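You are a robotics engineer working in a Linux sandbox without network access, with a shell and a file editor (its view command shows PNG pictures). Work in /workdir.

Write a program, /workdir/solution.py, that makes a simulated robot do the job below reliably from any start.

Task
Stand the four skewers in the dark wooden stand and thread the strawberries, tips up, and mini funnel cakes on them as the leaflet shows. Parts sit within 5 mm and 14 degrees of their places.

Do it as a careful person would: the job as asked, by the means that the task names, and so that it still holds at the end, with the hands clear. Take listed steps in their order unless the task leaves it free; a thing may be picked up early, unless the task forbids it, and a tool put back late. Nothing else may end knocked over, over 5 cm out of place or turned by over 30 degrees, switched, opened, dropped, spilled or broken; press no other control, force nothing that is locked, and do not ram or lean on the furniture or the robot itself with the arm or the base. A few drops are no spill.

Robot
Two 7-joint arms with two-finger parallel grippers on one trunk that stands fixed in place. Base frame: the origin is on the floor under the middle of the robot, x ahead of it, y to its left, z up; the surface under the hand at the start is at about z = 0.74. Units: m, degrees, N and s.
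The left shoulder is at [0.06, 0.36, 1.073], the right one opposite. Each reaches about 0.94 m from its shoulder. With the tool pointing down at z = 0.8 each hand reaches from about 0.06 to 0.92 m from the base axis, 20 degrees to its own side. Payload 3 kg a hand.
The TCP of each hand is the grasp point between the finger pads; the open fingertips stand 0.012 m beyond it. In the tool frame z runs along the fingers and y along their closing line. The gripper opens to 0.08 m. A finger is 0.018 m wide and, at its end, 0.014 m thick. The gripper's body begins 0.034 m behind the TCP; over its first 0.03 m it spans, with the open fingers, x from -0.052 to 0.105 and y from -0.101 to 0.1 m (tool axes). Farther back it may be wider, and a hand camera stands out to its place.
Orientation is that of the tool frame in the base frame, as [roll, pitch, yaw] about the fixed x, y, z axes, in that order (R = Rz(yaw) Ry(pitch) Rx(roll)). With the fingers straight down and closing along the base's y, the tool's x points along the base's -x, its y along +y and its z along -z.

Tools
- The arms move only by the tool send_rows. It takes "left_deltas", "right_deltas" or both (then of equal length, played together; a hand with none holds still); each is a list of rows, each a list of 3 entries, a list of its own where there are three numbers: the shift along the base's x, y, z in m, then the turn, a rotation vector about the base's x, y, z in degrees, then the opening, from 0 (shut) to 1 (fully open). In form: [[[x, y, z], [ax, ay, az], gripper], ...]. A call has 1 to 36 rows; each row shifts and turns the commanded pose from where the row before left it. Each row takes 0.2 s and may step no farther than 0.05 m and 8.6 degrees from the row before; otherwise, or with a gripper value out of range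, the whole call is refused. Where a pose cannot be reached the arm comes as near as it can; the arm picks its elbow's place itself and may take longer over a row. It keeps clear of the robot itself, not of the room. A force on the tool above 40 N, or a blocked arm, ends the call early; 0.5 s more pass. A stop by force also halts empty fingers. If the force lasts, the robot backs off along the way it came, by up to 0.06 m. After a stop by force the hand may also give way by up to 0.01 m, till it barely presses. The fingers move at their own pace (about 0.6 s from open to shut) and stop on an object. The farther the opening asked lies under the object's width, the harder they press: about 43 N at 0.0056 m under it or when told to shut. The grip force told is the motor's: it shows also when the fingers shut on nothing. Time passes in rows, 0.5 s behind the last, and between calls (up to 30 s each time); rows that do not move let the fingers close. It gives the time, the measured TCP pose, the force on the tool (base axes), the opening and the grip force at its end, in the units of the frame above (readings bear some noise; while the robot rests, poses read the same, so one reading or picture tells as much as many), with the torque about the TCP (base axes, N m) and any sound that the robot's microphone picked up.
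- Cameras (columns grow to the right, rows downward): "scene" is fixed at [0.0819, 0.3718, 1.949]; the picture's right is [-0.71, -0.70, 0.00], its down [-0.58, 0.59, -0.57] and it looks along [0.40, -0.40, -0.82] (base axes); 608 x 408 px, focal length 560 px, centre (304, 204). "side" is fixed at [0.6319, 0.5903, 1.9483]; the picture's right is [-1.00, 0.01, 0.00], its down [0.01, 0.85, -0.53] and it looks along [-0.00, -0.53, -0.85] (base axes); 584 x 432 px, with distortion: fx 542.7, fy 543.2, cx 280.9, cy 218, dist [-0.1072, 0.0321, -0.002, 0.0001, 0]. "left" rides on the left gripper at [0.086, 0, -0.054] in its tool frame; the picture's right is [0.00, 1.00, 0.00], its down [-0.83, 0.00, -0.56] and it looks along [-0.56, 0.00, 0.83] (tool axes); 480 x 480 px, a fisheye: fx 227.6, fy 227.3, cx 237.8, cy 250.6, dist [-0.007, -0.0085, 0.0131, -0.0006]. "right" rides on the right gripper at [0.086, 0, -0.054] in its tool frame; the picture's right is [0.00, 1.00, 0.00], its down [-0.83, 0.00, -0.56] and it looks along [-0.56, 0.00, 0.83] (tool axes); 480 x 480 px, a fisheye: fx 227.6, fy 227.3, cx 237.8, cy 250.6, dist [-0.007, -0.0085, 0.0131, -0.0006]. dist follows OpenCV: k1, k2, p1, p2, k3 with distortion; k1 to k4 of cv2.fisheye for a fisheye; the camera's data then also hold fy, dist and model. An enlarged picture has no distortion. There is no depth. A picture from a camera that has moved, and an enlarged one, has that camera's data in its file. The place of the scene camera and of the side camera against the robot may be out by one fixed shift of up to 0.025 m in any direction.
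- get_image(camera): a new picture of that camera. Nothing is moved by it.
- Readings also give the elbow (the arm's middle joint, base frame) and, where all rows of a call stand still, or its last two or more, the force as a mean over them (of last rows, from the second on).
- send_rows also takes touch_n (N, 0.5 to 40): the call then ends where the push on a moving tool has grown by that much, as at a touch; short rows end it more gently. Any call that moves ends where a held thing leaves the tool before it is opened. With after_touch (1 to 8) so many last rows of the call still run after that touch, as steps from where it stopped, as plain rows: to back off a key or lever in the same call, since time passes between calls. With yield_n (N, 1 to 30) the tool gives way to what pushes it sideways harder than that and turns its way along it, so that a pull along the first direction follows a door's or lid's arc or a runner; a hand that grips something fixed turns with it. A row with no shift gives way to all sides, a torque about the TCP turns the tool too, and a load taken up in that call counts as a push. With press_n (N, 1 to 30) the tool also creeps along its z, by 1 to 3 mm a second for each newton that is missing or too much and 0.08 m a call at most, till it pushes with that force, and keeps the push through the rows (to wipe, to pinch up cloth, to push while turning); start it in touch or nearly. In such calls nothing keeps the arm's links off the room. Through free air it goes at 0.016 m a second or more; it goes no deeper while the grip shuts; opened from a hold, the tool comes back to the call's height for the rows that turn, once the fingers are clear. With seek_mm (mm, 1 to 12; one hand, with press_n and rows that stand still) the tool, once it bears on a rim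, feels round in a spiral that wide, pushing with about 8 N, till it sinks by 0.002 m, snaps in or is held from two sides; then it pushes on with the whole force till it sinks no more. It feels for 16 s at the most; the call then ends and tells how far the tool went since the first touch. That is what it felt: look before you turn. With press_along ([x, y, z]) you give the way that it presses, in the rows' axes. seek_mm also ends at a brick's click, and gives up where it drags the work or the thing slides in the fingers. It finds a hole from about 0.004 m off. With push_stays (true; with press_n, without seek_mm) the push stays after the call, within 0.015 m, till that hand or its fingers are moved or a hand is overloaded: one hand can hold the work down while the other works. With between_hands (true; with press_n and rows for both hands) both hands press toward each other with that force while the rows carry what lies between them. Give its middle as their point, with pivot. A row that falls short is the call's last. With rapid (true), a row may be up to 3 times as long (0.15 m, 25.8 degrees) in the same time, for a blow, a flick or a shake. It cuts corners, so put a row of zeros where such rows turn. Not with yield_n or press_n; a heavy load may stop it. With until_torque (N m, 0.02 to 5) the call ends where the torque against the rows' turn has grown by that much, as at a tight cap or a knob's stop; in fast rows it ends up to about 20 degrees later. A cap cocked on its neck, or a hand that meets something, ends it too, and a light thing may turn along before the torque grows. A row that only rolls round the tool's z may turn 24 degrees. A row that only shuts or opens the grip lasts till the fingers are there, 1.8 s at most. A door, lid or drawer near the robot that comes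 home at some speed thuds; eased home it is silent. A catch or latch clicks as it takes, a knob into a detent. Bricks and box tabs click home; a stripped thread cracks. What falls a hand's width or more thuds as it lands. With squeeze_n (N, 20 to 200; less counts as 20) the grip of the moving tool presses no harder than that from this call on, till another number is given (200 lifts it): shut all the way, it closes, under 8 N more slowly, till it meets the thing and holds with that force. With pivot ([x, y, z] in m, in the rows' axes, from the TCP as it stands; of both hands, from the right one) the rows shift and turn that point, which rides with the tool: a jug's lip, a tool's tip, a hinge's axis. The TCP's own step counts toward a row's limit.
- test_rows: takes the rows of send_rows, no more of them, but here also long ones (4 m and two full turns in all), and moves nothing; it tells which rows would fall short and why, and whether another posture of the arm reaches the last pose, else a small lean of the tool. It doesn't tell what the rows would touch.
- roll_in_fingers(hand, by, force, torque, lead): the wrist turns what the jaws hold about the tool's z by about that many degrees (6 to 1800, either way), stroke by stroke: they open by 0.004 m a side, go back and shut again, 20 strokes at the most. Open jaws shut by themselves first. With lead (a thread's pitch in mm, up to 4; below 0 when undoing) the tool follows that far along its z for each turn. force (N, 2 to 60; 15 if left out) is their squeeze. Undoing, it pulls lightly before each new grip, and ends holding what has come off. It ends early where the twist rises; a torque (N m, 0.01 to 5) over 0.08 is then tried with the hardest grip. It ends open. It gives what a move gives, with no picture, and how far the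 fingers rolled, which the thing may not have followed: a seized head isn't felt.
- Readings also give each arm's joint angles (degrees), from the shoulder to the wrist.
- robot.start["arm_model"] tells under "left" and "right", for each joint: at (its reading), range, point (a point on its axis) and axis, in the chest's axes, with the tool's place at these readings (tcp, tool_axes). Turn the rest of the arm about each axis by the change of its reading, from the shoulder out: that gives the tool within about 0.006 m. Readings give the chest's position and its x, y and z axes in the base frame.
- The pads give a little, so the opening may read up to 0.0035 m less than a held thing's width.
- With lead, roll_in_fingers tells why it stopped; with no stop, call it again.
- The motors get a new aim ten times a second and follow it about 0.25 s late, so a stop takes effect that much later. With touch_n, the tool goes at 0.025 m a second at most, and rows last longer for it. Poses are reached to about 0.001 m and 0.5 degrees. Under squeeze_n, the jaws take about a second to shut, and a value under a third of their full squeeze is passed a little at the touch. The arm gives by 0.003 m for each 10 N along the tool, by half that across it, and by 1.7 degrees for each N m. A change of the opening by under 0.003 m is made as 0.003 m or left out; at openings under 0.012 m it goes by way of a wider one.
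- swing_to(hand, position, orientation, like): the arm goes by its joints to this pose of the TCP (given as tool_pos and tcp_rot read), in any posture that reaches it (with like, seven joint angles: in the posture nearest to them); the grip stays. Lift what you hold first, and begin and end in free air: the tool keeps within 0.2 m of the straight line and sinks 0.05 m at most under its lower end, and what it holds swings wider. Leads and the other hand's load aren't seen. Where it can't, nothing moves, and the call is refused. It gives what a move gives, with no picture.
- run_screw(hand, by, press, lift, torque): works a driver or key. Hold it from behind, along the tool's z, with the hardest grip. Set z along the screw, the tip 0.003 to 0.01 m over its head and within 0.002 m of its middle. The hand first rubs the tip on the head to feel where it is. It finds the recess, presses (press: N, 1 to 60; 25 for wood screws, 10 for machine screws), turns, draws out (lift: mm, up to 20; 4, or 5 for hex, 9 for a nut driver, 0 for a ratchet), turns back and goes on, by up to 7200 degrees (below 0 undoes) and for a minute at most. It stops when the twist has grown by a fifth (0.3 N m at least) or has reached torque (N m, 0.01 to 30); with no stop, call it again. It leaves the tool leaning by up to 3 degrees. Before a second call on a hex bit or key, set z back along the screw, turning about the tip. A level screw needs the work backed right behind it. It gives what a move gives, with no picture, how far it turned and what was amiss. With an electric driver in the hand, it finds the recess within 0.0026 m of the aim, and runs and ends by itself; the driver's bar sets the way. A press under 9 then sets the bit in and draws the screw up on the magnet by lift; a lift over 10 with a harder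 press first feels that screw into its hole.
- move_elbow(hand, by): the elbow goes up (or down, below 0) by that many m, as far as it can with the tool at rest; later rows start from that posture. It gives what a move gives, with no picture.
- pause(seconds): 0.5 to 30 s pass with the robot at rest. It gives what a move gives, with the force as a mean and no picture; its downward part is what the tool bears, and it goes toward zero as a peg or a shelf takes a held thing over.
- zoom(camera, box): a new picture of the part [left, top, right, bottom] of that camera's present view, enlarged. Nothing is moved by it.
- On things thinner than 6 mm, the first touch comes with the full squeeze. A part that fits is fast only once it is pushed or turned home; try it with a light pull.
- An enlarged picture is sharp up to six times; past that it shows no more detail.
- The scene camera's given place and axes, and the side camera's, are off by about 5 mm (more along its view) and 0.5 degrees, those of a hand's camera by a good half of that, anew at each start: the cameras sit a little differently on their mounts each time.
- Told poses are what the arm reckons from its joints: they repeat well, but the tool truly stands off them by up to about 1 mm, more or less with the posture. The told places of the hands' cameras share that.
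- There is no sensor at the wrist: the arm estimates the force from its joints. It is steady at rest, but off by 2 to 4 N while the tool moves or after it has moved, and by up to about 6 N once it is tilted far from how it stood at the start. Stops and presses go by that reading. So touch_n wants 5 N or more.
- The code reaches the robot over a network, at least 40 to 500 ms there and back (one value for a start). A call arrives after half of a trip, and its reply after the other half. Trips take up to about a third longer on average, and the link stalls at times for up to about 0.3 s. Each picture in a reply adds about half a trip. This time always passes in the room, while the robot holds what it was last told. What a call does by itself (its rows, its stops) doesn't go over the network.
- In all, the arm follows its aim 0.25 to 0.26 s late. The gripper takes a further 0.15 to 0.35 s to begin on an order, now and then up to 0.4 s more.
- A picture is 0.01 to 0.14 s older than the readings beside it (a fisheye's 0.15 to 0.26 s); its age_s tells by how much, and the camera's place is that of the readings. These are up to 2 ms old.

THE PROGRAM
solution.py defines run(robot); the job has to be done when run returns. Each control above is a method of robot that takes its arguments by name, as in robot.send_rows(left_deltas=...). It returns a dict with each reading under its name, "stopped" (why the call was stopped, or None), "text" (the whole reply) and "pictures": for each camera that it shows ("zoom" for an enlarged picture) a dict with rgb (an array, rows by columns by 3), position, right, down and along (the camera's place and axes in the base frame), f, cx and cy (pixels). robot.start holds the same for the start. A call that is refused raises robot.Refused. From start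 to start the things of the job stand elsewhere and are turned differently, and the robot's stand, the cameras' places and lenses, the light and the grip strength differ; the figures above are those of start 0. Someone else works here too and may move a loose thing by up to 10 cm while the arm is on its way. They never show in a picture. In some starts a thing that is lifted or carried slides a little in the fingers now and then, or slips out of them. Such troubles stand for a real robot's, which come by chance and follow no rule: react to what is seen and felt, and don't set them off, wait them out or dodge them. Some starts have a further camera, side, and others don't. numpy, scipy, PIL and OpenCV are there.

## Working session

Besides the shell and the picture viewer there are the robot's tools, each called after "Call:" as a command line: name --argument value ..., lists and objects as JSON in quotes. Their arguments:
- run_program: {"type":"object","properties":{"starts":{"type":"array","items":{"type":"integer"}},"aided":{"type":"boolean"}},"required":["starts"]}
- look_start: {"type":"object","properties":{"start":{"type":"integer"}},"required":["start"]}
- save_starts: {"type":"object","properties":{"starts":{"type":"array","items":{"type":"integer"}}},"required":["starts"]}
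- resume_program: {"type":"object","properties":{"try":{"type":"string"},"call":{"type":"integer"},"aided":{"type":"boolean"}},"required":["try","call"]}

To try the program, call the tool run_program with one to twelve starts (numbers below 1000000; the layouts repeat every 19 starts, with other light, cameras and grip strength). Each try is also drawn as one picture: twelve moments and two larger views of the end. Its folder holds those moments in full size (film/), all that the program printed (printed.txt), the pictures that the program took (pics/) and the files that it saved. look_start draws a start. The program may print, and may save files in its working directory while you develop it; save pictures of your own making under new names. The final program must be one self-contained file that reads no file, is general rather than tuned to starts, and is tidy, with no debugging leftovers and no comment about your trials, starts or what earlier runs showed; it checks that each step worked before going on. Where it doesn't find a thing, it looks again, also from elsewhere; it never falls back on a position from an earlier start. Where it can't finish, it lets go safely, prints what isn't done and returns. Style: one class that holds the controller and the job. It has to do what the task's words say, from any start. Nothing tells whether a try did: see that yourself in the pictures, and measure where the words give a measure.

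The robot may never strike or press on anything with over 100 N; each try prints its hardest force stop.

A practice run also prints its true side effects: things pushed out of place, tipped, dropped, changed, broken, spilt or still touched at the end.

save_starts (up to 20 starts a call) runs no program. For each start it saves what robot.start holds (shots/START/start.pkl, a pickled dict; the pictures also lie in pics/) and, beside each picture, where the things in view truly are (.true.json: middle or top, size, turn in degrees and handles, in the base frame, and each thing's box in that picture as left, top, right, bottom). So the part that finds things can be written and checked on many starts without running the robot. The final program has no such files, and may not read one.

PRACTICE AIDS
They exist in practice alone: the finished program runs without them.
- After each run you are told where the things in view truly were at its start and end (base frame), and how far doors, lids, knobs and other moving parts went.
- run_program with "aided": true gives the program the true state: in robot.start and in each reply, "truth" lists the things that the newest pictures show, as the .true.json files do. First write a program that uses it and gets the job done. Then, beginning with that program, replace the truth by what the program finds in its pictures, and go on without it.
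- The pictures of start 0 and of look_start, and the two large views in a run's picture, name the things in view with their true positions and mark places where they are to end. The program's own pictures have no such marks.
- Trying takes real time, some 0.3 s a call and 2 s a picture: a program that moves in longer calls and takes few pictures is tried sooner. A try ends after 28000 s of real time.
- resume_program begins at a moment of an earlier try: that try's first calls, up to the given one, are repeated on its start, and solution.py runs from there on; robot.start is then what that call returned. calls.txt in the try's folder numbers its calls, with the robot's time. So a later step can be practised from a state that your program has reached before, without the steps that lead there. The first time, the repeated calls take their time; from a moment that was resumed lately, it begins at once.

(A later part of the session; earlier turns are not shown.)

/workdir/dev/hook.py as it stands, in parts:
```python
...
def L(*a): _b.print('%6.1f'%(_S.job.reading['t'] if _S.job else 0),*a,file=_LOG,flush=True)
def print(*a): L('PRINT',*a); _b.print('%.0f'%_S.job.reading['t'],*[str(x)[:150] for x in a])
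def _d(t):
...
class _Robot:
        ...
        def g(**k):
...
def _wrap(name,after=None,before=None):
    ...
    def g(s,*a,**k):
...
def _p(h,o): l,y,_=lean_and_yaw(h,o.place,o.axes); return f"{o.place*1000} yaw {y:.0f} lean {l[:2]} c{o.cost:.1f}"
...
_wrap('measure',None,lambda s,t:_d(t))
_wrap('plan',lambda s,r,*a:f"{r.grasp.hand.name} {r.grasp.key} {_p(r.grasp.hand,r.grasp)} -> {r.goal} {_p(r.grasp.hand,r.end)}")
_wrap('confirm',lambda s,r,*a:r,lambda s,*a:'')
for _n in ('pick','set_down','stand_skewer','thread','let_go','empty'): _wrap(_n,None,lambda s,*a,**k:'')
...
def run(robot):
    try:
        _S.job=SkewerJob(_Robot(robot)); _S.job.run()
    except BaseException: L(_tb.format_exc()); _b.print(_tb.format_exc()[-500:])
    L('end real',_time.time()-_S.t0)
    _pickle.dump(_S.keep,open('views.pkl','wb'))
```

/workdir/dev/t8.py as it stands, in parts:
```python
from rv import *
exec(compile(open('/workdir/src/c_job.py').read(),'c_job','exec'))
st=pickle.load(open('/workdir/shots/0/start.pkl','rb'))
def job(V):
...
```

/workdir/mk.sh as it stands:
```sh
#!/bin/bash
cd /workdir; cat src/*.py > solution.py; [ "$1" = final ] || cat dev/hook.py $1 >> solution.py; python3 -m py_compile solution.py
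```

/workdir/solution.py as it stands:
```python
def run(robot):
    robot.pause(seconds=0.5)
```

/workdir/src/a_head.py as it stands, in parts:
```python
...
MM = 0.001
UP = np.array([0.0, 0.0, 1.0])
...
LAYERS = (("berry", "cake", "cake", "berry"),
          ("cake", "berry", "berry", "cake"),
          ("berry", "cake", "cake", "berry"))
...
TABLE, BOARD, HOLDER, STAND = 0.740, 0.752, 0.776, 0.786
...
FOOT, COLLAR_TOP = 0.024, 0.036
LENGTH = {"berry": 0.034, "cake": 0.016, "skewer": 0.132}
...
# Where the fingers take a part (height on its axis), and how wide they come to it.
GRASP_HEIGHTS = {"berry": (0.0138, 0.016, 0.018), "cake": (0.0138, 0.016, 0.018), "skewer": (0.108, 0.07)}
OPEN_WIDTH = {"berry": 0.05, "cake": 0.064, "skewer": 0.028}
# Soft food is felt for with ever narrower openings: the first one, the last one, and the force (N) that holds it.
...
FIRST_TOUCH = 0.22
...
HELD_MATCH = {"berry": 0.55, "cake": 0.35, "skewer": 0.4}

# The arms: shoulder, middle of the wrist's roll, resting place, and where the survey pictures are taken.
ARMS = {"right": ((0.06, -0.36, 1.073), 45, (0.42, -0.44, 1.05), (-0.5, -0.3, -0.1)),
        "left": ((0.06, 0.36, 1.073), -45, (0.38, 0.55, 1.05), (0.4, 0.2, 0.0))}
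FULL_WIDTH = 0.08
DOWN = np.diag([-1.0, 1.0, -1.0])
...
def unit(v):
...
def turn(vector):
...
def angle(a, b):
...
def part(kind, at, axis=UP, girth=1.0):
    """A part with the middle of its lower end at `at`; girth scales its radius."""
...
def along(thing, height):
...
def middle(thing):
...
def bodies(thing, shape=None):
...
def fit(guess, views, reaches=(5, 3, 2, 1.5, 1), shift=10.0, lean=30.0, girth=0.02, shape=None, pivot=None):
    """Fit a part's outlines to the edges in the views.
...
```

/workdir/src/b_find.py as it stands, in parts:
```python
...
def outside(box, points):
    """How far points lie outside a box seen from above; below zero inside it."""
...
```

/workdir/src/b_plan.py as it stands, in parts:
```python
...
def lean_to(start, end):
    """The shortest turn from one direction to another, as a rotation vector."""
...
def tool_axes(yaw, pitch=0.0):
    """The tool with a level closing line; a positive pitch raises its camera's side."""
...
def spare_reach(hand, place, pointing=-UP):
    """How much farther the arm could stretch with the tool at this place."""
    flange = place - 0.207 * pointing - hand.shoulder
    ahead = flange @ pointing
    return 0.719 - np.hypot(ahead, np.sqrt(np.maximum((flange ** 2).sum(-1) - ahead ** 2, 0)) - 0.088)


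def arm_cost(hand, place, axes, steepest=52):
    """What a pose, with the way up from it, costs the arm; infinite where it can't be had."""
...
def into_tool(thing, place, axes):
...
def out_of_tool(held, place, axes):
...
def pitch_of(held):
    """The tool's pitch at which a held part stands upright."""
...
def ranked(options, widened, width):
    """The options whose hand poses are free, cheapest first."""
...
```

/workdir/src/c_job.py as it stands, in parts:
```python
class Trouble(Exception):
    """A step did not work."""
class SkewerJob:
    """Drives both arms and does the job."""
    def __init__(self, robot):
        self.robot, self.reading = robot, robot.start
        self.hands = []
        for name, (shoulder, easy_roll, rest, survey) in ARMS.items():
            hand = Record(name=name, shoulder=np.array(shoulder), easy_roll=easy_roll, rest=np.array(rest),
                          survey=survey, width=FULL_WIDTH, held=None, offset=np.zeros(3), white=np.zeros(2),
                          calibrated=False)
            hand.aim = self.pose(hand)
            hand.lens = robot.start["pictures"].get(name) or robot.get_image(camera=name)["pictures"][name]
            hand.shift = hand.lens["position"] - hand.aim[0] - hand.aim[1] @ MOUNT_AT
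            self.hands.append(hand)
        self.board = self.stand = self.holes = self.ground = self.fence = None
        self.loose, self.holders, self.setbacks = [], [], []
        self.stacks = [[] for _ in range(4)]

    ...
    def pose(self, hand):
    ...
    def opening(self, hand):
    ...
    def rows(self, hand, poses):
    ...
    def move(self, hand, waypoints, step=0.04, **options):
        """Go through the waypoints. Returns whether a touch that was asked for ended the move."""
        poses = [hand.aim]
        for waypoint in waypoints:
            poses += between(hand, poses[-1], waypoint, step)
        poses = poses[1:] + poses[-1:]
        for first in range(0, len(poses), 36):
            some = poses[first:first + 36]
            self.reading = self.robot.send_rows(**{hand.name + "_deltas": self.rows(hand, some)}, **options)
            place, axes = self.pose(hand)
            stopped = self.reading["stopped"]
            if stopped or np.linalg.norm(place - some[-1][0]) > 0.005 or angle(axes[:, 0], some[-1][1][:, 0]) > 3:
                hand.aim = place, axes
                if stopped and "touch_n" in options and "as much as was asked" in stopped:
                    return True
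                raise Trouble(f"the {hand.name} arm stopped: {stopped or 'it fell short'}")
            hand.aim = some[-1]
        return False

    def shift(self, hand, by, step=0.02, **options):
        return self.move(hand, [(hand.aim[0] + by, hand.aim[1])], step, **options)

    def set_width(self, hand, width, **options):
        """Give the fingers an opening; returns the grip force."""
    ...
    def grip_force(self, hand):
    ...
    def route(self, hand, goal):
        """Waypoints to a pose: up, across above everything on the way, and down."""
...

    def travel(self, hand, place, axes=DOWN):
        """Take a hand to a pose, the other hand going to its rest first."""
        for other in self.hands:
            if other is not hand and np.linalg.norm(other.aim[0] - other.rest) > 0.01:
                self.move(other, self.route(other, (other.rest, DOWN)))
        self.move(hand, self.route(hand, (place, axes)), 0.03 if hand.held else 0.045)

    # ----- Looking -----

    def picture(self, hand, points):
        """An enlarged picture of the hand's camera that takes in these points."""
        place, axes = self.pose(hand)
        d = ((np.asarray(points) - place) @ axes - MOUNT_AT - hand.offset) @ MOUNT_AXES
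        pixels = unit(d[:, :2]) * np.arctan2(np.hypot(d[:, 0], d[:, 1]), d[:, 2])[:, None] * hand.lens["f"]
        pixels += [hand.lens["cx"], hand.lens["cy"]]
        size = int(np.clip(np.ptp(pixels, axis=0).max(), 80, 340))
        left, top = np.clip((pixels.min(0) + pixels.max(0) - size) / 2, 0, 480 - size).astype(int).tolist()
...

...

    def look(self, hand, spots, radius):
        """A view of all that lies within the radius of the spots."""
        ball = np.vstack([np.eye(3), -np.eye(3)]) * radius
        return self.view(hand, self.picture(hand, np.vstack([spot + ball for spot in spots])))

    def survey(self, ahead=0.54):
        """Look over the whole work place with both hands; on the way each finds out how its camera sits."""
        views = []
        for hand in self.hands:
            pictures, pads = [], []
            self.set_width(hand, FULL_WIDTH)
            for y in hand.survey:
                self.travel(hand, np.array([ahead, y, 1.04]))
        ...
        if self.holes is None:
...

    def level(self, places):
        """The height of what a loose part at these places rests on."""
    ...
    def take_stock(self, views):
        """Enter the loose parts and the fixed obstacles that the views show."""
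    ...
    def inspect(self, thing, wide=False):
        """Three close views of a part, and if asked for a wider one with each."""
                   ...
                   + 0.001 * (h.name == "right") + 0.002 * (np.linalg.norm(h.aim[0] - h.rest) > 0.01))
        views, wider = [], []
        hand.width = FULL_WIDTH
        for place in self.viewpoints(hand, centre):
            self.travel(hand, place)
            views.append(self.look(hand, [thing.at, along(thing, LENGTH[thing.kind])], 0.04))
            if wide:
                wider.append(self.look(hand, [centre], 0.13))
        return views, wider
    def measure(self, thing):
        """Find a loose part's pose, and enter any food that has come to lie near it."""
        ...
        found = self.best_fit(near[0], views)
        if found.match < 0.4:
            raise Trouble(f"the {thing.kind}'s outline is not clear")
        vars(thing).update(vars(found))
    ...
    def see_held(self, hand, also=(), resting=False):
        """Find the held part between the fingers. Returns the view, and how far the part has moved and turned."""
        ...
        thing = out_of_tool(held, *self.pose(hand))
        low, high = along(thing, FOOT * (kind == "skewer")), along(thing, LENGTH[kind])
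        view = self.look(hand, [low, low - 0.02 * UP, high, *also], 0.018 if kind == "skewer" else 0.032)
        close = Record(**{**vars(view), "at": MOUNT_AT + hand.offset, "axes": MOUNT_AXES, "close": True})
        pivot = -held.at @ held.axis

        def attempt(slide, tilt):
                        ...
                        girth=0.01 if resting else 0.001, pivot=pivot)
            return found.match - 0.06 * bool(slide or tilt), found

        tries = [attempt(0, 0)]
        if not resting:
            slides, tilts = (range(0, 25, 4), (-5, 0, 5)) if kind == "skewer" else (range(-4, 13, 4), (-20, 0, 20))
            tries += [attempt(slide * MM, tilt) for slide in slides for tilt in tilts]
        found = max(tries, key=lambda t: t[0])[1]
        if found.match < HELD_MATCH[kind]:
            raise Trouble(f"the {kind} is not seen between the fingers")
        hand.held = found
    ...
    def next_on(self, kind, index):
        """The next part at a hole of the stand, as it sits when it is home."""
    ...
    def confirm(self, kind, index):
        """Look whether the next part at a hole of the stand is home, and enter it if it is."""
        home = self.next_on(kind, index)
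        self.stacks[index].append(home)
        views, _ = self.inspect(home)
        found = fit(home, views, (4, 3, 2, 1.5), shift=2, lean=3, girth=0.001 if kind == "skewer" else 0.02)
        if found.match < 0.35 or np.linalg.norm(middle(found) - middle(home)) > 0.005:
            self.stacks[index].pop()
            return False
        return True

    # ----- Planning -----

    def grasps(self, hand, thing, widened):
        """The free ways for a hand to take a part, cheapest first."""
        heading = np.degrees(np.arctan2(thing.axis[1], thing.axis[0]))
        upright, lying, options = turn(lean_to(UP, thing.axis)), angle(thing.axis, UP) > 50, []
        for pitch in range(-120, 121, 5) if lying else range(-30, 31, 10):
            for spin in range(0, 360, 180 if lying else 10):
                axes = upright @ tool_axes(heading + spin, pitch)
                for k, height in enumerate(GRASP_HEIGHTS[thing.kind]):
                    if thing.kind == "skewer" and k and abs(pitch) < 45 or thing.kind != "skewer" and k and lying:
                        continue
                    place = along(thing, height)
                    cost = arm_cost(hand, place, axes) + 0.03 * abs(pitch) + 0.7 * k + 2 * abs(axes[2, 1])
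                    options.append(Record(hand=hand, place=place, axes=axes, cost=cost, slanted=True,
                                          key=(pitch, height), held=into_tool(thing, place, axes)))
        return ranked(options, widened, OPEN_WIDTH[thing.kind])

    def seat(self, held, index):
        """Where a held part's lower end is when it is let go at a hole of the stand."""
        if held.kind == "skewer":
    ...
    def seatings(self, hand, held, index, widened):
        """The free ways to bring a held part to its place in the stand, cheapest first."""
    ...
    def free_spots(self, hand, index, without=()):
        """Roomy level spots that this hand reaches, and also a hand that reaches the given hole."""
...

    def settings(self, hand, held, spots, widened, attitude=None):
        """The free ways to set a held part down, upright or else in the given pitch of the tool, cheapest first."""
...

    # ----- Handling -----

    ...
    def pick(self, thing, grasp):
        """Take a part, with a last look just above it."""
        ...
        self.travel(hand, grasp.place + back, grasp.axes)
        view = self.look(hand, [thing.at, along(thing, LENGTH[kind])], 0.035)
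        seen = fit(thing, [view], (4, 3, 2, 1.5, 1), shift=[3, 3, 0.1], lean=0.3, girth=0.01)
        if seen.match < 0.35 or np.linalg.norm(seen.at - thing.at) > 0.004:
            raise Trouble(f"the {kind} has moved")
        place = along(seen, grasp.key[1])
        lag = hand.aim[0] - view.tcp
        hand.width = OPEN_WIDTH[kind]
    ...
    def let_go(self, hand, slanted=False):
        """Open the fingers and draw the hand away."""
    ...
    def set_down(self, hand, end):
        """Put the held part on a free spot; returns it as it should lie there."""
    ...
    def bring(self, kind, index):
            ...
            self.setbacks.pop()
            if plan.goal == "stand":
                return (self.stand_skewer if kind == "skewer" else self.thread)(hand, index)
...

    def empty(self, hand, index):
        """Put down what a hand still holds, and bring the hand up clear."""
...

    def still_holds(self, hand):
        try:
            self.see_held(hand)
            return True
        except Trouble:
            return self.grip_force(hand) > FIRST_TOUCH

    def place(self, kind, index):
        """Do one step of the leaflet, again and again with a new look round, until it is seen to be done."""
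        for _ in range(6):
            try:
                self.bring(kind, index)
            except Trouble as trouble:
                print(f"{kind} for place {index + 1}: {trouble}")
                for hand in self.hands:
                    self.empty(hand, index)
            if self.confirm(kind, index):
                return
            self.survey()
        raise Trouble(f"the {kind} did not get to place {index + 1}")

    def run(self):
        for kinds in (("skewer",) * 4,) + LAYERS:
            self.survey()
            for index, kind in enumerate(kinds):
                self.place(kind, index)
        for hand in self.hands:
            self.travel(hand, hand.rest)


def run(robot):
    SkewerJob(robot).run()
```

View /workdir/tmp/a.png

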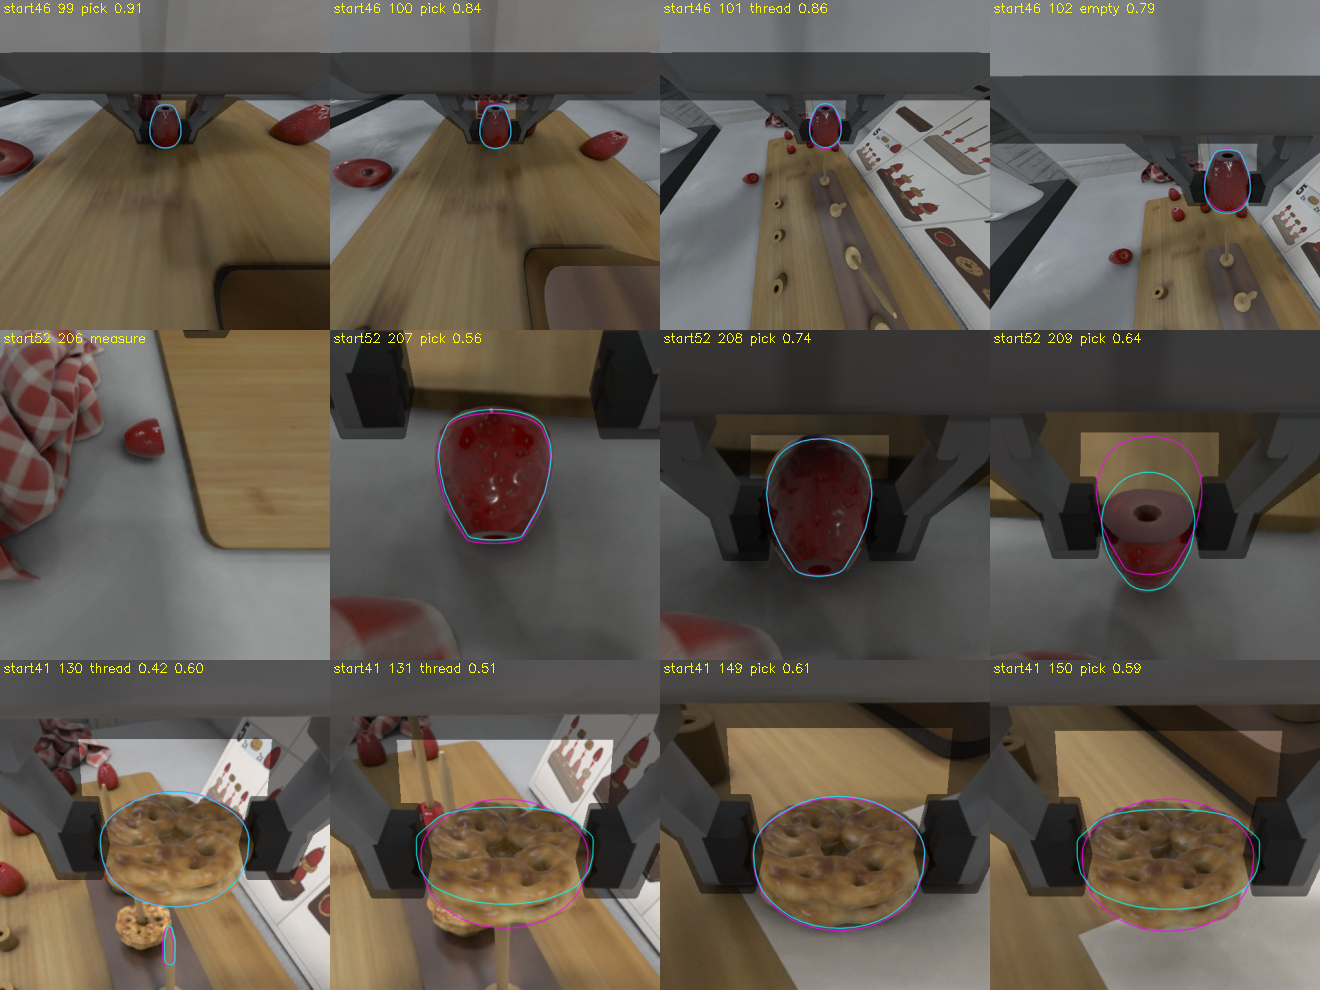

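```bash
cd /workdir && cp -r src tmp/src_015 && python3 - <<'E'
import re
def sub(f,a,b,n=1):
    s=open(f).read(); assert s.count(a)>=1,(f,a); open(f,'w').write(s.replace(a,b) if n==0 else s.replace(a,b,n))
H,P,J='src/a_head.py','src/b_plan.py','src/c_job.py'
sub(H,'''GRASP_HEIGHTS = {"berry": (0.0138, 0.016, 0.018), "cake": (0.0138, 0.016, 0.018), "skewer": (0.108, 0.07)}
''','''STANDING_GRASP = {"berry": 0.0138, "cake": 0.0138, "skewer": 0.108}
LYING_GRASP = {"berry": 0.02, "cake": 0.008, "skewer": 0.1}
''')
sub(H,'''# The arms: shoulder, middle of the wrist's roll, resting place, and where the survey pictures are taken.
ARMS = {"right": ((0.06, -0.36, 1.073), 45, (0.42, -0.44, 1.05), (-0.5, -0.3, -0.1)),
        "left": ((0.06, 0.36, 1.073), -45, (0.38, 0.55, 1.05), (0.4, 0.2, 0.0))}
''','''# The arms: shoulder, middle of the wrist's roll, resting place, how far the hand may go over to the other side,
# and where the survey pictures are taken.
ARMS = {"right": ((0.06, -0.36, 1.073), 45, (0.42, -0.44, 1.08), 0.32, (-0.5, -0.3, -0.1)),
        "left": ((0.06, 0.36, 1.073), -45, (0.38, 0.55, 1.08), 0.22, (0.4, 0.2, 0.0))}
''')
sub(P,'''    return 0.719 - np.hypot(ahead, np.sqrt(np.maximum((flange ** 2).sum(-1) - ahead ** 2, 0)) - 0.088)
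''','''    stretch = np.hypot(ahead, np.sqrt(np.maximum((flange ** 2).sum(-1) - ahead ** 2, 0)) - 0.088)
    return np.minimum(0.719 - stretch, hand.crossing + (flange + hand.shoulder)[..., 1] * np.sign(hand.shoulder[1]))
''')
sub(J,'''        for name, (shoulder, easy_roll, rest, survey) in ARMS.items():
            hand = Record(name=name, shoulder=np.array(shoulder), easy_roll=easy_roll, rest=np.array(rest),
                          survey=survey, width=FULL_WIDTH, held=None, offset=np.zeros(3), white=np.zeros(2),
                          calibrated=False)''','''        for name, (shoulder, easy_roll, rest, crossing, survey) in ARMS.items():
            hand = Record(name=name, shoulder=np.array(shoulder), easy_roll=easy_roll, rest=np.array(rest),
                          crossing=crossing, survey=survey, width=FULL_WIDTH, held=None, offset=np.zeros(3),
                          white=np.zeros(2), calibrated=False)''')
# lag
sub(J,'''            some = poses[first:first + 36]
            self.reading = self.robot.send_rows(**{hand.name + "_deltas": self.rows(hand, some)}, **options)
            place, axes = self.pose(hand)
            stopped = self.reading["stopped"]
            if stopped or np.linalg.norm(place - some[-1][0]) > 0.005 or angle(axes[:, 0], some[-1][1][:, 0]) > 3:
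                hand.aim = place, axes
                if stopped and "touch_n" in options and "as much as was asked" in stopped:
                    return True
                raise Trouble(f"the {hand.name} arm stopped: {stopped or 'it fell short'}")
            hand.aim = some[-1]
        return False
''','''            some = poses[first:first + 36]
            self.reading = self.robot.send_rows(**{hand.name + "_deltas": self.rows(hand, some)}, **options)
            hand.aim, stopped = some[-1], self.reading["stopped"]
            if not stopped and not self.arrived(hand):
                self.reading = self.robot.pause(seconds=1.0)
            if stopped or not self.arrived(hand):
                hand.aim = self.pose(hand)
                if stopped and "touch_n" in options and "as much as was asked" in stopped:
                    return True
                raise Trouble(f"the {hand.name} arm stopped: {stopped or 'it fell short'}")
        return False

    def arrived(self, hand):
        place, axes = self.pose(hand)
        return np.linalg.norm(place - hand.aim[0]) < 0.004 and np.abs(axes - hand.aim[1]).max() < np.radians(2.5)
''')
sub(J,'''    def travel(self, hand, place, axes=DOWN):
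        """Take a hand to a pose, the other hand going to its rest first."""
        for other in self.hands:
            if other is not hand and np.linalg.norm(other.aim[0] - other.rest) > 0.01:
                self.move(other, self.route(other, (other.rest, DOWN)))
        self.move(hand, self.route(hand, (place, axes)), 0.03 if hand.held else 0.045)
''','''    def twisted(self, hand):
        """Whether the upper arm's two roll joints have wound far against each other."""
        return abs(self.reading[hand.name + "_joint angles"][2]) > 40

    def park(self, hand):
        """Take a hand to its rest, and untwist the arm there."""
        if np.linalg.norm(hand.aim[0] - hand.rest) > 0.01:
            self.move(hand, self.route(hand, (hand.rest, DOWN)))
        if self.twisted(hand):
            joints = self.reading[hand.name + "_joint angles"]
            self.reading = self.robot.swing_to(hand=hand.name, position=hand.rest.tolist(), orientation=[180, 0, 180],
                                               like=[joints[0] + joints[2], joints[1], 0, joints[3], 0, *joints[5:]])
            hand.aim = self.pose(hand)

    def travel(self, hand, place, axes=DOWN):
        """Take a hand to a pose, the other hand going to its rest first."""
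        for other in self.hands:
            if other is not hand:
                self.park(other)
        self.move(hand, self.route(hand, (place, axes)), 0.03 if hand.held else 0.045)
''')
# zoom boxes
sub(J,'''    def picture(self, hand, points):
        """An enlarged picture of the hand's camera that takes in these points."""''','''    def picture(self, hand, points, margin=0.0):
        """An enlarged picture of the hand's camera that takes in these points and a margin round them."""''')
sub(J,'''        pixels += [hand.lens["cx"], hand.lens["cy"]]
        size =''','''        room = margin / np.linalg.norm(d, axis=1)[:, None] * hand.lens["f"]
        pixels = np.vstack([pixels - room, pixels + room]) + [hand.lens["cx"], hand.lens["cy"]]
        size =''')
sub(J,'''    def look(self, hand, spots, radius):
        """A view of all that lies within the radius of the spots."""
        ball = np.vstack([np.eye(3), -np.eye(3)]) * radius
        return self.view(hand, self.picture(hand, np.vstack([spot + ball for spot in spots])))
''','''    def look(self, hand, points, margin):
        return self.view(hand, self.picture(hand, np.vstack(points), margin))
''')
sub(J,'''            views.append(self.look(hand, [thing.at, along(thing, LENGTH[thing.kind])], 0.04))
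            if wide:
                wider.append(self.look(hand, [centre], 0.13))''','''            views.append(self.look(hand, bodies(thing), 0.022))
            if wide:
                wider.append(self.look(hand, [centre], 0.12))''')
sub(J,'''        views, wider = [], []
        hand.width = FULL_WIDTH
''','''        views, wider = [], []
        hand.width = FULL_WIDTH
        if self.twisted(hand):
            self.park(hand)
''')
sub(J,'''        if found.match < 0.4:
            raise''','''        if found.match < (0.3 if thing.kind == "skewer" else 0.4):
            raise''')
sub(J,'''        low, high = along(thing, FOOT * (kind == "skewer")), along(thing, LENGTH[kind])
        view = self.look(hand, [low, low - 0.02 * UP, high, *also], 0.018 if kind == "skewer" else 0.032)
''','''        solids = np.vstack(bodies(thing))
        view = self.look(hand, [solids, solids - 0.015 * UP, *also], 0.008 if not also else 0.012)
''')
sub(J,'''        pivot = -held.at @ held.axis
''','''        pivot = -held.at @ held.axis if kind == "skewer" else 0.01
''')
sub(J,'''            return found.match - 0.06 * bool(slide or tilt), found

        tries = [attempt(0, 0)]
        if not resting:
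            slides, tilts = (range(0, 25, 4), (-5, 0, 5)) if kind == "skewer" else (range(-4, 13, 4), (-20, 0, 20))
            tries += [attempt(slide * MM, tilt) for slide in slides for tilt in tilts]
        found = max(tries, key=lambda t: t[0])[1]
        if found.match < HELD_MATCH[kind]:
''','''            return found.match - 0.15 * bool(slide or tilt), found

        tries = [attempt(0, 0)]
        if not resting and tries[0][0] < 0.75:
            slides, tilts = (range(0, 25, 4), (-5, 0, 5)) if kind == "skewer" else (range(-4, 13, 4), (-20, 0, 20))
            tries += [attempt(slide * MM, tilt) for slide in slides for tilt in tilts]
            if kind == "berry":
                tries += [attempt(0, tilt) for tilt in range(36, 325, 12)]
        match, found = max(tries, key=lambda t: t[0])
        if match < HELD_MATCH[kind]:
''')
sub(J,'''        view = self.look(hand, [thing.at, along(thing, LENGTH[kind])], 0.035)
''','''        view = self.look(hand, bodies(thing), 0.014)
''')
sub(J,'''        place = along(seen, grasp.key[1])
''','''        place = grasp.place + middle(seen) - middle(thing)
''')
# grasps
s=open(J).read()
a=s.index('    def grasps(self'); b=s.index('    def seat(self')
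s=s[:a]+'''    def grasps(self, hand, thing, widened):
        """The free ways for a hand to take a part, cheapest first."""
        heading, tilt = np.degrees(np.arctan2(thing.axis[1], thing.axis[0])), angle(thing.axis, UP)
        upright, lying, options = turn(lean_to(UP, thing.axis)), 50 < tilt < 150, []
        centre = along(thing, (LYING_GRASP if lying else STANDING_GRASP)[thing.kind])
        for pitch in range(-180, 180, 5 if lying else 10):
            for spin in range(0, 360, 180 if lying else 10):
                axes = upright @ tool_axes(heading + spin, pitch)
                if axes[2, 2] > -0.3:
                    continue
                for back in (0, 2, 4, 6, 8) if lying else (0, 2, 4):
                    place = centre - back * MM * axes[:, 2]
                    cost = arm_cost(hand, place, axes) + 0.03 * abs(pitch) + 0.35 * back + 2 * abs(axes[2, 1])
                    options.append(Record(hand=hand, place=place, axes=axes, cost=cost, slanted=True,
                                          key=(pitch, back), held=into_tool(thing, place, axes)))
        return ranked(options, widened, OPEN_WIDTH[thing.kind])

'''+s[b:]
a=s.index('    def settings(self'); b=s.index('    # ----- Handling')
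s=s[:a]+'''    def settings(self, hand, held, spots, widened, pitches):
        """The free ways to set a held part down on one of the spots, cheapest first; pitches maps to their costs."""
        options = []
        for pitch, extra in pitches.items():
            for yaw in range(0, 360, 15):
                axes = tool_axes(yaw, pitch)
                thing = out_of_tool(held, np.zeros(3), axes)
                lowest = min(solid[:, 2].min() for solid in bodies(thing))
                for spot, cost in spots:
                    place = spot - np.r_[middle(thing)[:2], lowest - 0.0015]
                    options.append(Record(place=place, axes=axes, cost=cost + extra + arm_cost(hand, place, axes),
                                          slanted=True, spot=spot, axis=thing.axis))
        return ranked(options, widened, OPEN_WIDTH[held.kind])

    def standings(self, hand, held, spots, widened):
        """The free ways to set held food down so near upright that it settles that way."""
        upright = pitch_of(held)
        pitches = {p: 0.15 * abs(upright - p) for p in (upright, *range(-45, 46, 5))
                   if abs(p) < 48 and p * upright >= 0 and 0 <= abs(upright) - abs(p) <= 36}
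        return self.settings(hand, held, spots, widened, pitches)

    def layings(self, hand, held, spots, widened):
        """The free ways to lay a held part down so that the hand can then take it steeply from its tip's side."""
        pitch = min(range(-20, 41, 5), key=lambda p: abs(angle(tool_axes(0, p) @ held.axis, UP) - 105) + 0.5 * abs(p))
        sequels = []
        for end in self.settings(hand, held, spots, widened, {pitch: 0}):
            place, axes = end.spot + 0.021 * UP, tool_axes(np.degrees(np.arctan2(end.axis[1], end.axis[0])), 45)
            sequels.append(Record(place=place, axes=axes, cost=end.cost + arm_cost(hand, place, axes), slanted=True,
                                  end=end))
        return [sequel.end for sequel in ranked(sequels, widened, OPEN_WIDTH[held.kind])]

    def plan(self, thing, index):
        """The best grasp of a part and where it goes: into the stand, or else upright or lying to a free spot."""
        widened = self.widened([thing])
        at_hole = self.widened([thing, *self.stacks[index]])
        best = {}
        for hand in self.hands:
            for grasp in self.grasps(hand, thing, widened):
                best.setdefault((hand.name, grasp.key), grasp)
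        grasps = sorted(best.values(), key=lambda g: g.cost)
        for ways in (None, self.standings, self.layings)[:1 if thing.kind == "skewer" else 3]:
            plans = []
            spots = {hand.name: self.free_spots(hand, index, [thing]) for hand in self.hands if ways}
            for grasp in grasps:
                if len(plans) > 5 or plans and grasp.cost > plans[0].grasp.cost + 2:
                    break
                if ways:
                    ends = ways(grasp.hand, grasp.held, spots[grasp.hand.name], widened)
                else:
                    ends = self.seatings(grasp.hand, grasp.held, index, at_hole)
                plans += [Record(grasp=grasp, direct=ways is None, end=end) for end in ends[:1]]
            if plans:
                return min(plans, key=lambda p: p.grasp.cost + p.end.cost)
        raise Trouble(f"there is no free way to take the {thing.kind}")

'''+s[b:]
s=s.replace('if plan.goal == "stand":','if plan.direct:')
a=s.index('    def empty(self'); b=s.index('def run(robot)')
s=s[:a]+'''    def still_holds(self, hand):
        if hand.held.kind == "skewer":
            return self.opening(hand) > 0.0015
        try:
            self.see_held(hand)
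            return True
        except Trouble:
            return self.grip_force(hand) > FIRST_TOUCH

    def empty(self, hand, index):
        """Put down what a hand still holds, and bring the hand up clear."""
        if hand.held and self.still_holds(hand):
            spots, widened = self.free_spots(hand, index), self.widened()
            ends = hand.held.kind != "skewer" and self.standings(hand, hand.held, spots, widened)
            ends = ends or self.layings(hand, hand.held, spots, widened)
            ends = ends or self.settings(hand, hand.held, spots, widened, {0: 0})
            if not ends:
                raise Trouble(f"there is no free spot for the {hand.held.kind}")
            self.set_down(hand, ends[0])
        elif hand.held or hand.aim[0][2] < 0.92:
            self.let_go(hand, slanted=hand.aim[0][2] < 0.83)

    # ----- The job -----

    def worked(self, step, *arguments):
        """Do a step; if it fails, say why."""
        try:
            step(*arguments)
            return True
        except (Trouble, self.robot.Refused) as trouble:
            print(f"Setback: {trouble}")
            return False

    def look_round(self):
        if not any(self.worked(self.survey, ahead) for ahead in (0.54, 0.5, 0.58)):
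            raise Trouble("the work place could not be looked over")

    def place(self, kind, index):
        """Do one step of the leaflet, again and again with a new look round, until it is seen to be done."""
        for _ in range(10):
            if not self.worked(self.bring, kind, index):
                for hand in self.hands:
                    if not any(self.worked(self.empty, hand, index) for _ in range(3)):
                        raise Trouble(f"the {hand.name} hand could not be cleared")
            if self.worked(self.confirm, kind, index):
                return
            self.look_round()
            if self.worked(self.confirm, kind, index):
                return
        raise Trouble(f"the {kind} did not get to place {index + 1}")

    def withdraw(self, hand):
        """Lower what a hand still holds until it rests, let go, and park the hand."""
        if hand.held:
            self.worked(lambda: self.shift(hand, UP * (TABLE - hand.aim[0][2]), 0.004, touch_n=6))
            self.worked(self.let_go, hand)
        self.worked(self.park, hand)

    def run(self):
        steps = (("skewer",) * 4,) + LAYERS
        try:
            for kinds in steps:
                self.look_round()
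                for index, kind in enumerate(kinds):
                    self.place(kind, index)
        except Trouble as trouble:
            print(f"Stopped: {trouble}")
        for hand in self.hands:
            self.withdraw(hand)
        for index, stack in enumerate(self.stacks):
            missing = [kinds[index] for kinds in steps[len(stack):]]
            if missing:
                print(f"Not done at place {index + 1} from the left: {', '.join(missing)}")


'''+s[b:]
s=s.replace('''        home = self.next_on(kind, index)
        self.stacks[index].append(home)
        views, _ = self.inspect(home)
        found = fit(home, views, (4, 3, 2, 1.5), shift=2, lean=3, girth=0.001 if kind == "skewer" else 0.02)
        if found.match < 0.35 or np.linalg.norm(middle(found) - middle(home)) > 0.005:
            self.stacks[index].pop()
            return False
        return True
''','''        home = self.next_on(kind, index)
        self.stacks[index].append(home)
        try:
            views, _ = self.inspect(home)
        finally:
            self.stacks[index].pop()
        found = fit(home, views, (4, 3, 2, 1.5), shift=2, lean=3, girth=0.001 if kind == "skewer" else 0.02)
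        if found.match < 0.32 or np.linalg.norm(middle(found) - middle(home)) > 0.005:
            raise Trouble(f"no {kind} is seen at place {index + 1}")
        self.stacks[index].append(home)
''')
s=s.replace('def survey(self, ahead=0.54):','def survey(self, ahead):')
s=s.replace('''        views = []
        for hand in self.hands:
            pictures, pads = [], []
''','''        views = []
        for hand in self.hands:
            pictures, pads = [], []
''')
open(J,'w').write(s)
K='dev/hook.py'
sub(K,'''L('PRINT',*a); _b.print('%.0f'%_S.job.reading['t'],*[str(x)[:150] for x in a])''','''L('PRINT',*a)''')
sub(K,'''-> {r.goal} {_p(r.grasp.hand,r.end)}")''','''-> {'stand' if r.direct else 'spot tilt %.0f'%angle(r.end.axis,UP)} {_p(r.grasp.hand,r.end)} j {np.array(s.reading[r.grasp.hand.name+'_joint angles']).round()}")''')
sub(K,'''L(_tb.format_exc()); _b.print(_tb.format_exc()[-500:])''','''L('CRASH',_tb.format_exc()); _b.print('crash')''')
sub(K,'''_wrap('confirm',lambda s,r,*a:r,lambda s,*a:'')''','''_wrap('confirm',lambda s,r,*a:'OK',lambda s,*a:'')''')
E
cat > dev/t5.py <<'E'
# offline planner test: lying berry at many places/headings on an otherwise finished board
from t8 import *
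d=DS(int(sys.argv[1])); V=d.views('sur_'); j=job(V); j.take_stock(V)
for t in j.loose:
    if t.kind=='skewer': j.holders.append(part('holder',t.at))
for kinds in (("skewer",)*4,)+LAYERS[:2]:
    for i,k in enumerate(kinds): j.stacks[i].append(j.next_on(k,i))
rng=np.random.default_rng(int(sys.argv[2]))
def rest(kind,xy,axis):
    t=part(kind,[0,0,0],axis); low=min(b[:,2].min() for b in bodies(t)); t.at=np.r_[xy-middle(t)[:2],j.level(np.array(xy))-low]; return t
print('holes',j.holes.mean(0)*1000,'board',j.board.middle*1000,j.board.half*1000)
for n in range(int(sys.argv[3])):
    xy=j.holes.mean(0)[:2]+rng.uniform([-0.25,-0.1],[0.08,0.5]); tilt=rng.choice([105,105,105,180,0])
    th=rest('berry',xy,turn([0,0,rng.uniform(0,360)])@turn([0,tilt,0])@UP); out=f"{middle(th)*1000} t{tilt} h{np.degrees(np.arctan2(th.axis[1],th.axis[0])):.0f}:"
    if any(np.linalg.norm(xy-h.at[:2])<0.033 for h in j.holders) or abs(outside(j.stand,xy))<0.018 or abs(outside(j.board,xy))<0.018 or min(np.linalg.norm(j.holes[:,:2]-xy,axis=1))<0.04: continue
    t0=time.time()
    for k in range(4):
        j.loose=[th]
        try: p=j.plan(th,3)
        except Trouble as e: out+=' NONE'; break
        out+=f" {p.grasp.hand.name[0]}{p.grasp.key}c{p.grasp.cost:.1f}"
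        if p.direct: out+=' ok'; break
        t=angle(p.end.axis,UP); out+=f'>{t:.0f}'
        th=rest('berry',p.end.spot[:2],UP if t<45 else unit(p.end.axis*[1,1,0])*np.sin(np.radians(105))+UP*np.cos(np.radians(105)))
    print(out,'%.0fs'%(time.time()-t0),flush=True)
E
cd dev && python3 t5.py 22 0 30
```

```text
holes [688. -30. 786.] board [658. -29.] [159.  427.9]
[706.4 417.7 756.3] t105 h-142: NONE 1s
[678.7 196.2 768.3] t105 h-66: l(-105, 0)c3.2>105 l(-60, 2)c3.2>25 r(0, 0)c0.0 ok 5s
[438.9 384.4 757. ] t0 h0: l(-10, 2)c1.2 ok 1s
[536.9 123.6 769. ] t0 h0: r(0, 0)c0.0 ok 1s
[479.  272.4 756.3] t105 h-138: NONE 1s
[564.6 468.3 757. ] t180 h-7: l(-140, 0)c5.2>120 l(-60, 2)c3.2>25 r(0, 0)c0.0 ok 5s
[664.2 260.3 769. ] t0 h0: l(-10, 2)c1.2 ok 1s
[540.4 161.5 769. ] t180 h-24: r(-130, 0)c4.7>110 r(-60, 2)c3.2>25 r(0, 0)c0.0 ok 5s
[556.1 212.9 769. ] t0 h0: r(0, 0)c0.0 ok 1s
[712.8 342.3 768.3] t105 h-44: l(-90, 0)c2.9>105 l(-60, 2)c3.2>25 r(0, 0)c0.0 ok 5s
[457.3  71.7 756.3] t105 h54: l(140, 8)c10.0>105 r(75, 2)c3.4>30 r(0, 0)c0.0 ok 4s
[586.6 347.8 769. ] t180 h19: l(-130, 0)c4.7>110 l(-60, 2)c3.2>25 r(0, 0)c0.0 ok 5s
[748.9  89.1 769. ] t180 h38: NONE 1s
[645.6 426.3 756.3] t105 h-16: NONE 1s
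[603.  125.1 768.3] t105 h-137: l(-75, 8)c6.6>35 r(0, 0)c0.0 ok 2s
[766.4 439.4 756.3] t105 h-87: l(-70, 2)c3.6>35 r(0, 0)c0.0 ok 2s
[602.1 187.6 768.3] t105 h-77: l(-95, 0)c3.0>105 l(-60, 2)c3.2>25 r(0, 0)c0.0 ok 5s
[574.8 310.7 769. ] t180 h-24: l(-130, 0)c4.7>110 l(-60, 2)c3.2>25 r(0, 0)c0.0 ok 5s
[475.9 307.4 757. ] t180 h-26: l(-140, 0)c5.1>120 l(-60, 2)c3.2>25 r(0, 0)c0.0 ok 5s
[ 757.4 -121.2  768.3] t105 h-7: NONE 1s
[753.9 -40.7 769. ] t0 h0: NONE 1s
[731.7 363.4 768.3] t105 h84: l(-75, 6)c5.8>35 r(0, 0)c0.0 ok 2s
[702.6 424.1 756.3] t105 h96: l(115, 0)c4.6>105 r(75, 2)c3.4>30 r(0, 0)c0.0 ok 4s
```

```bash
cd /workdir && sed -i 's/for back in (0, 2, 4, 6, 8) if lying else (0, 2, 4):/for back in range(0, 11 if lying else 5, 2):/' src/c_job.py && cat > dev/e10.py <<'E'

def _exp(s):
    import random
    s.look_round()
    left=s.hands[1]
    def tt(th):
        T=[x for x in _S.truth if 'berry' in x['name']]; x=min(T,key=lambda x:np.linalg.norm(x['centre']-middle(th))); return x['tilt']
    def lay(th):
        s.measure(th)
        if angle(th.axis,UP)>50: return th
        w=s.widened([th]); g=[g for g in s.grasps(left,th,w) if g.key[0]==-20][0]
        e=s.settings(left,g.held,s.free_spots(left,0,[th]),w,{45:0})[0]
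        s.pick(th,g); return s.set_down(left,e)
    def trial(th,h):
        LYING_GRASP['berry']=h
        s.measure(th); w=s.widened([th]); t0=tt(th)
        G=[g for g in s.grasps(left,th,w) if angle(g.axes[:,2],-UP)<8]
        if not G or not 90<t0<120: L('EXP skip',t0); return th
        g=G[0]; ok=s.worked(s.pick,th,g)
        if not left.held: L('EXP nogrip'); s.empty(left,0); return th
        f=s.grip_force(left); s.worked(s.see_held,left); now=out_of_tool(left.held,*s.pose(left))
        L('EXP hold',h,'ok',ok,'f %.1f'%f,'tilt',t0,'->',tt(now),'est %.0f'%angle(now.axis,UP))
        s.shift(left,-0.03*UP,0.004,touch_n=6); th=out_of_tool(left.held,*s.pose(left)); s.loose.append(th); s.let_go(left,True); return th
    def right(th,h):
        LYING_GRASP['berry']=h
        for k in range(4):
            s.measure(th); t0=tt(th)
            if t0<40: L('EXP right',h,'done after',k); return
            p=s.plan(th,0); s.pick(th,p.grasp); th=s.set_down(p.grasp.hand,p.end); L('EXP  step',t0,p.grasp.key,'%.0f'%angle(p.end.axis,UP))
    B=sorted([t for t in s.loose if t.kind=='berry'],key=lambda t:np.linalg.norm(t.at[:2]-[0.62,0.25]))[:4]
    for n,th in enumerate(B):
        try:
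            th=lay(th)
            for h in np.roll([0.012,0.02,0.025],n): th=trial(th,h)
            right(th,[0.02,0.024,0.016,0.02][n])
        except (Trouble,IndexError) as e:
            L('EXP trouble',repr(e))
            for h in s.hands: s.worked(s.empty,h,0)
            s.look_round()
SkewerJob.run=_exp
E
./mk.sh dev/e10.py
```

```text
(no output)
```

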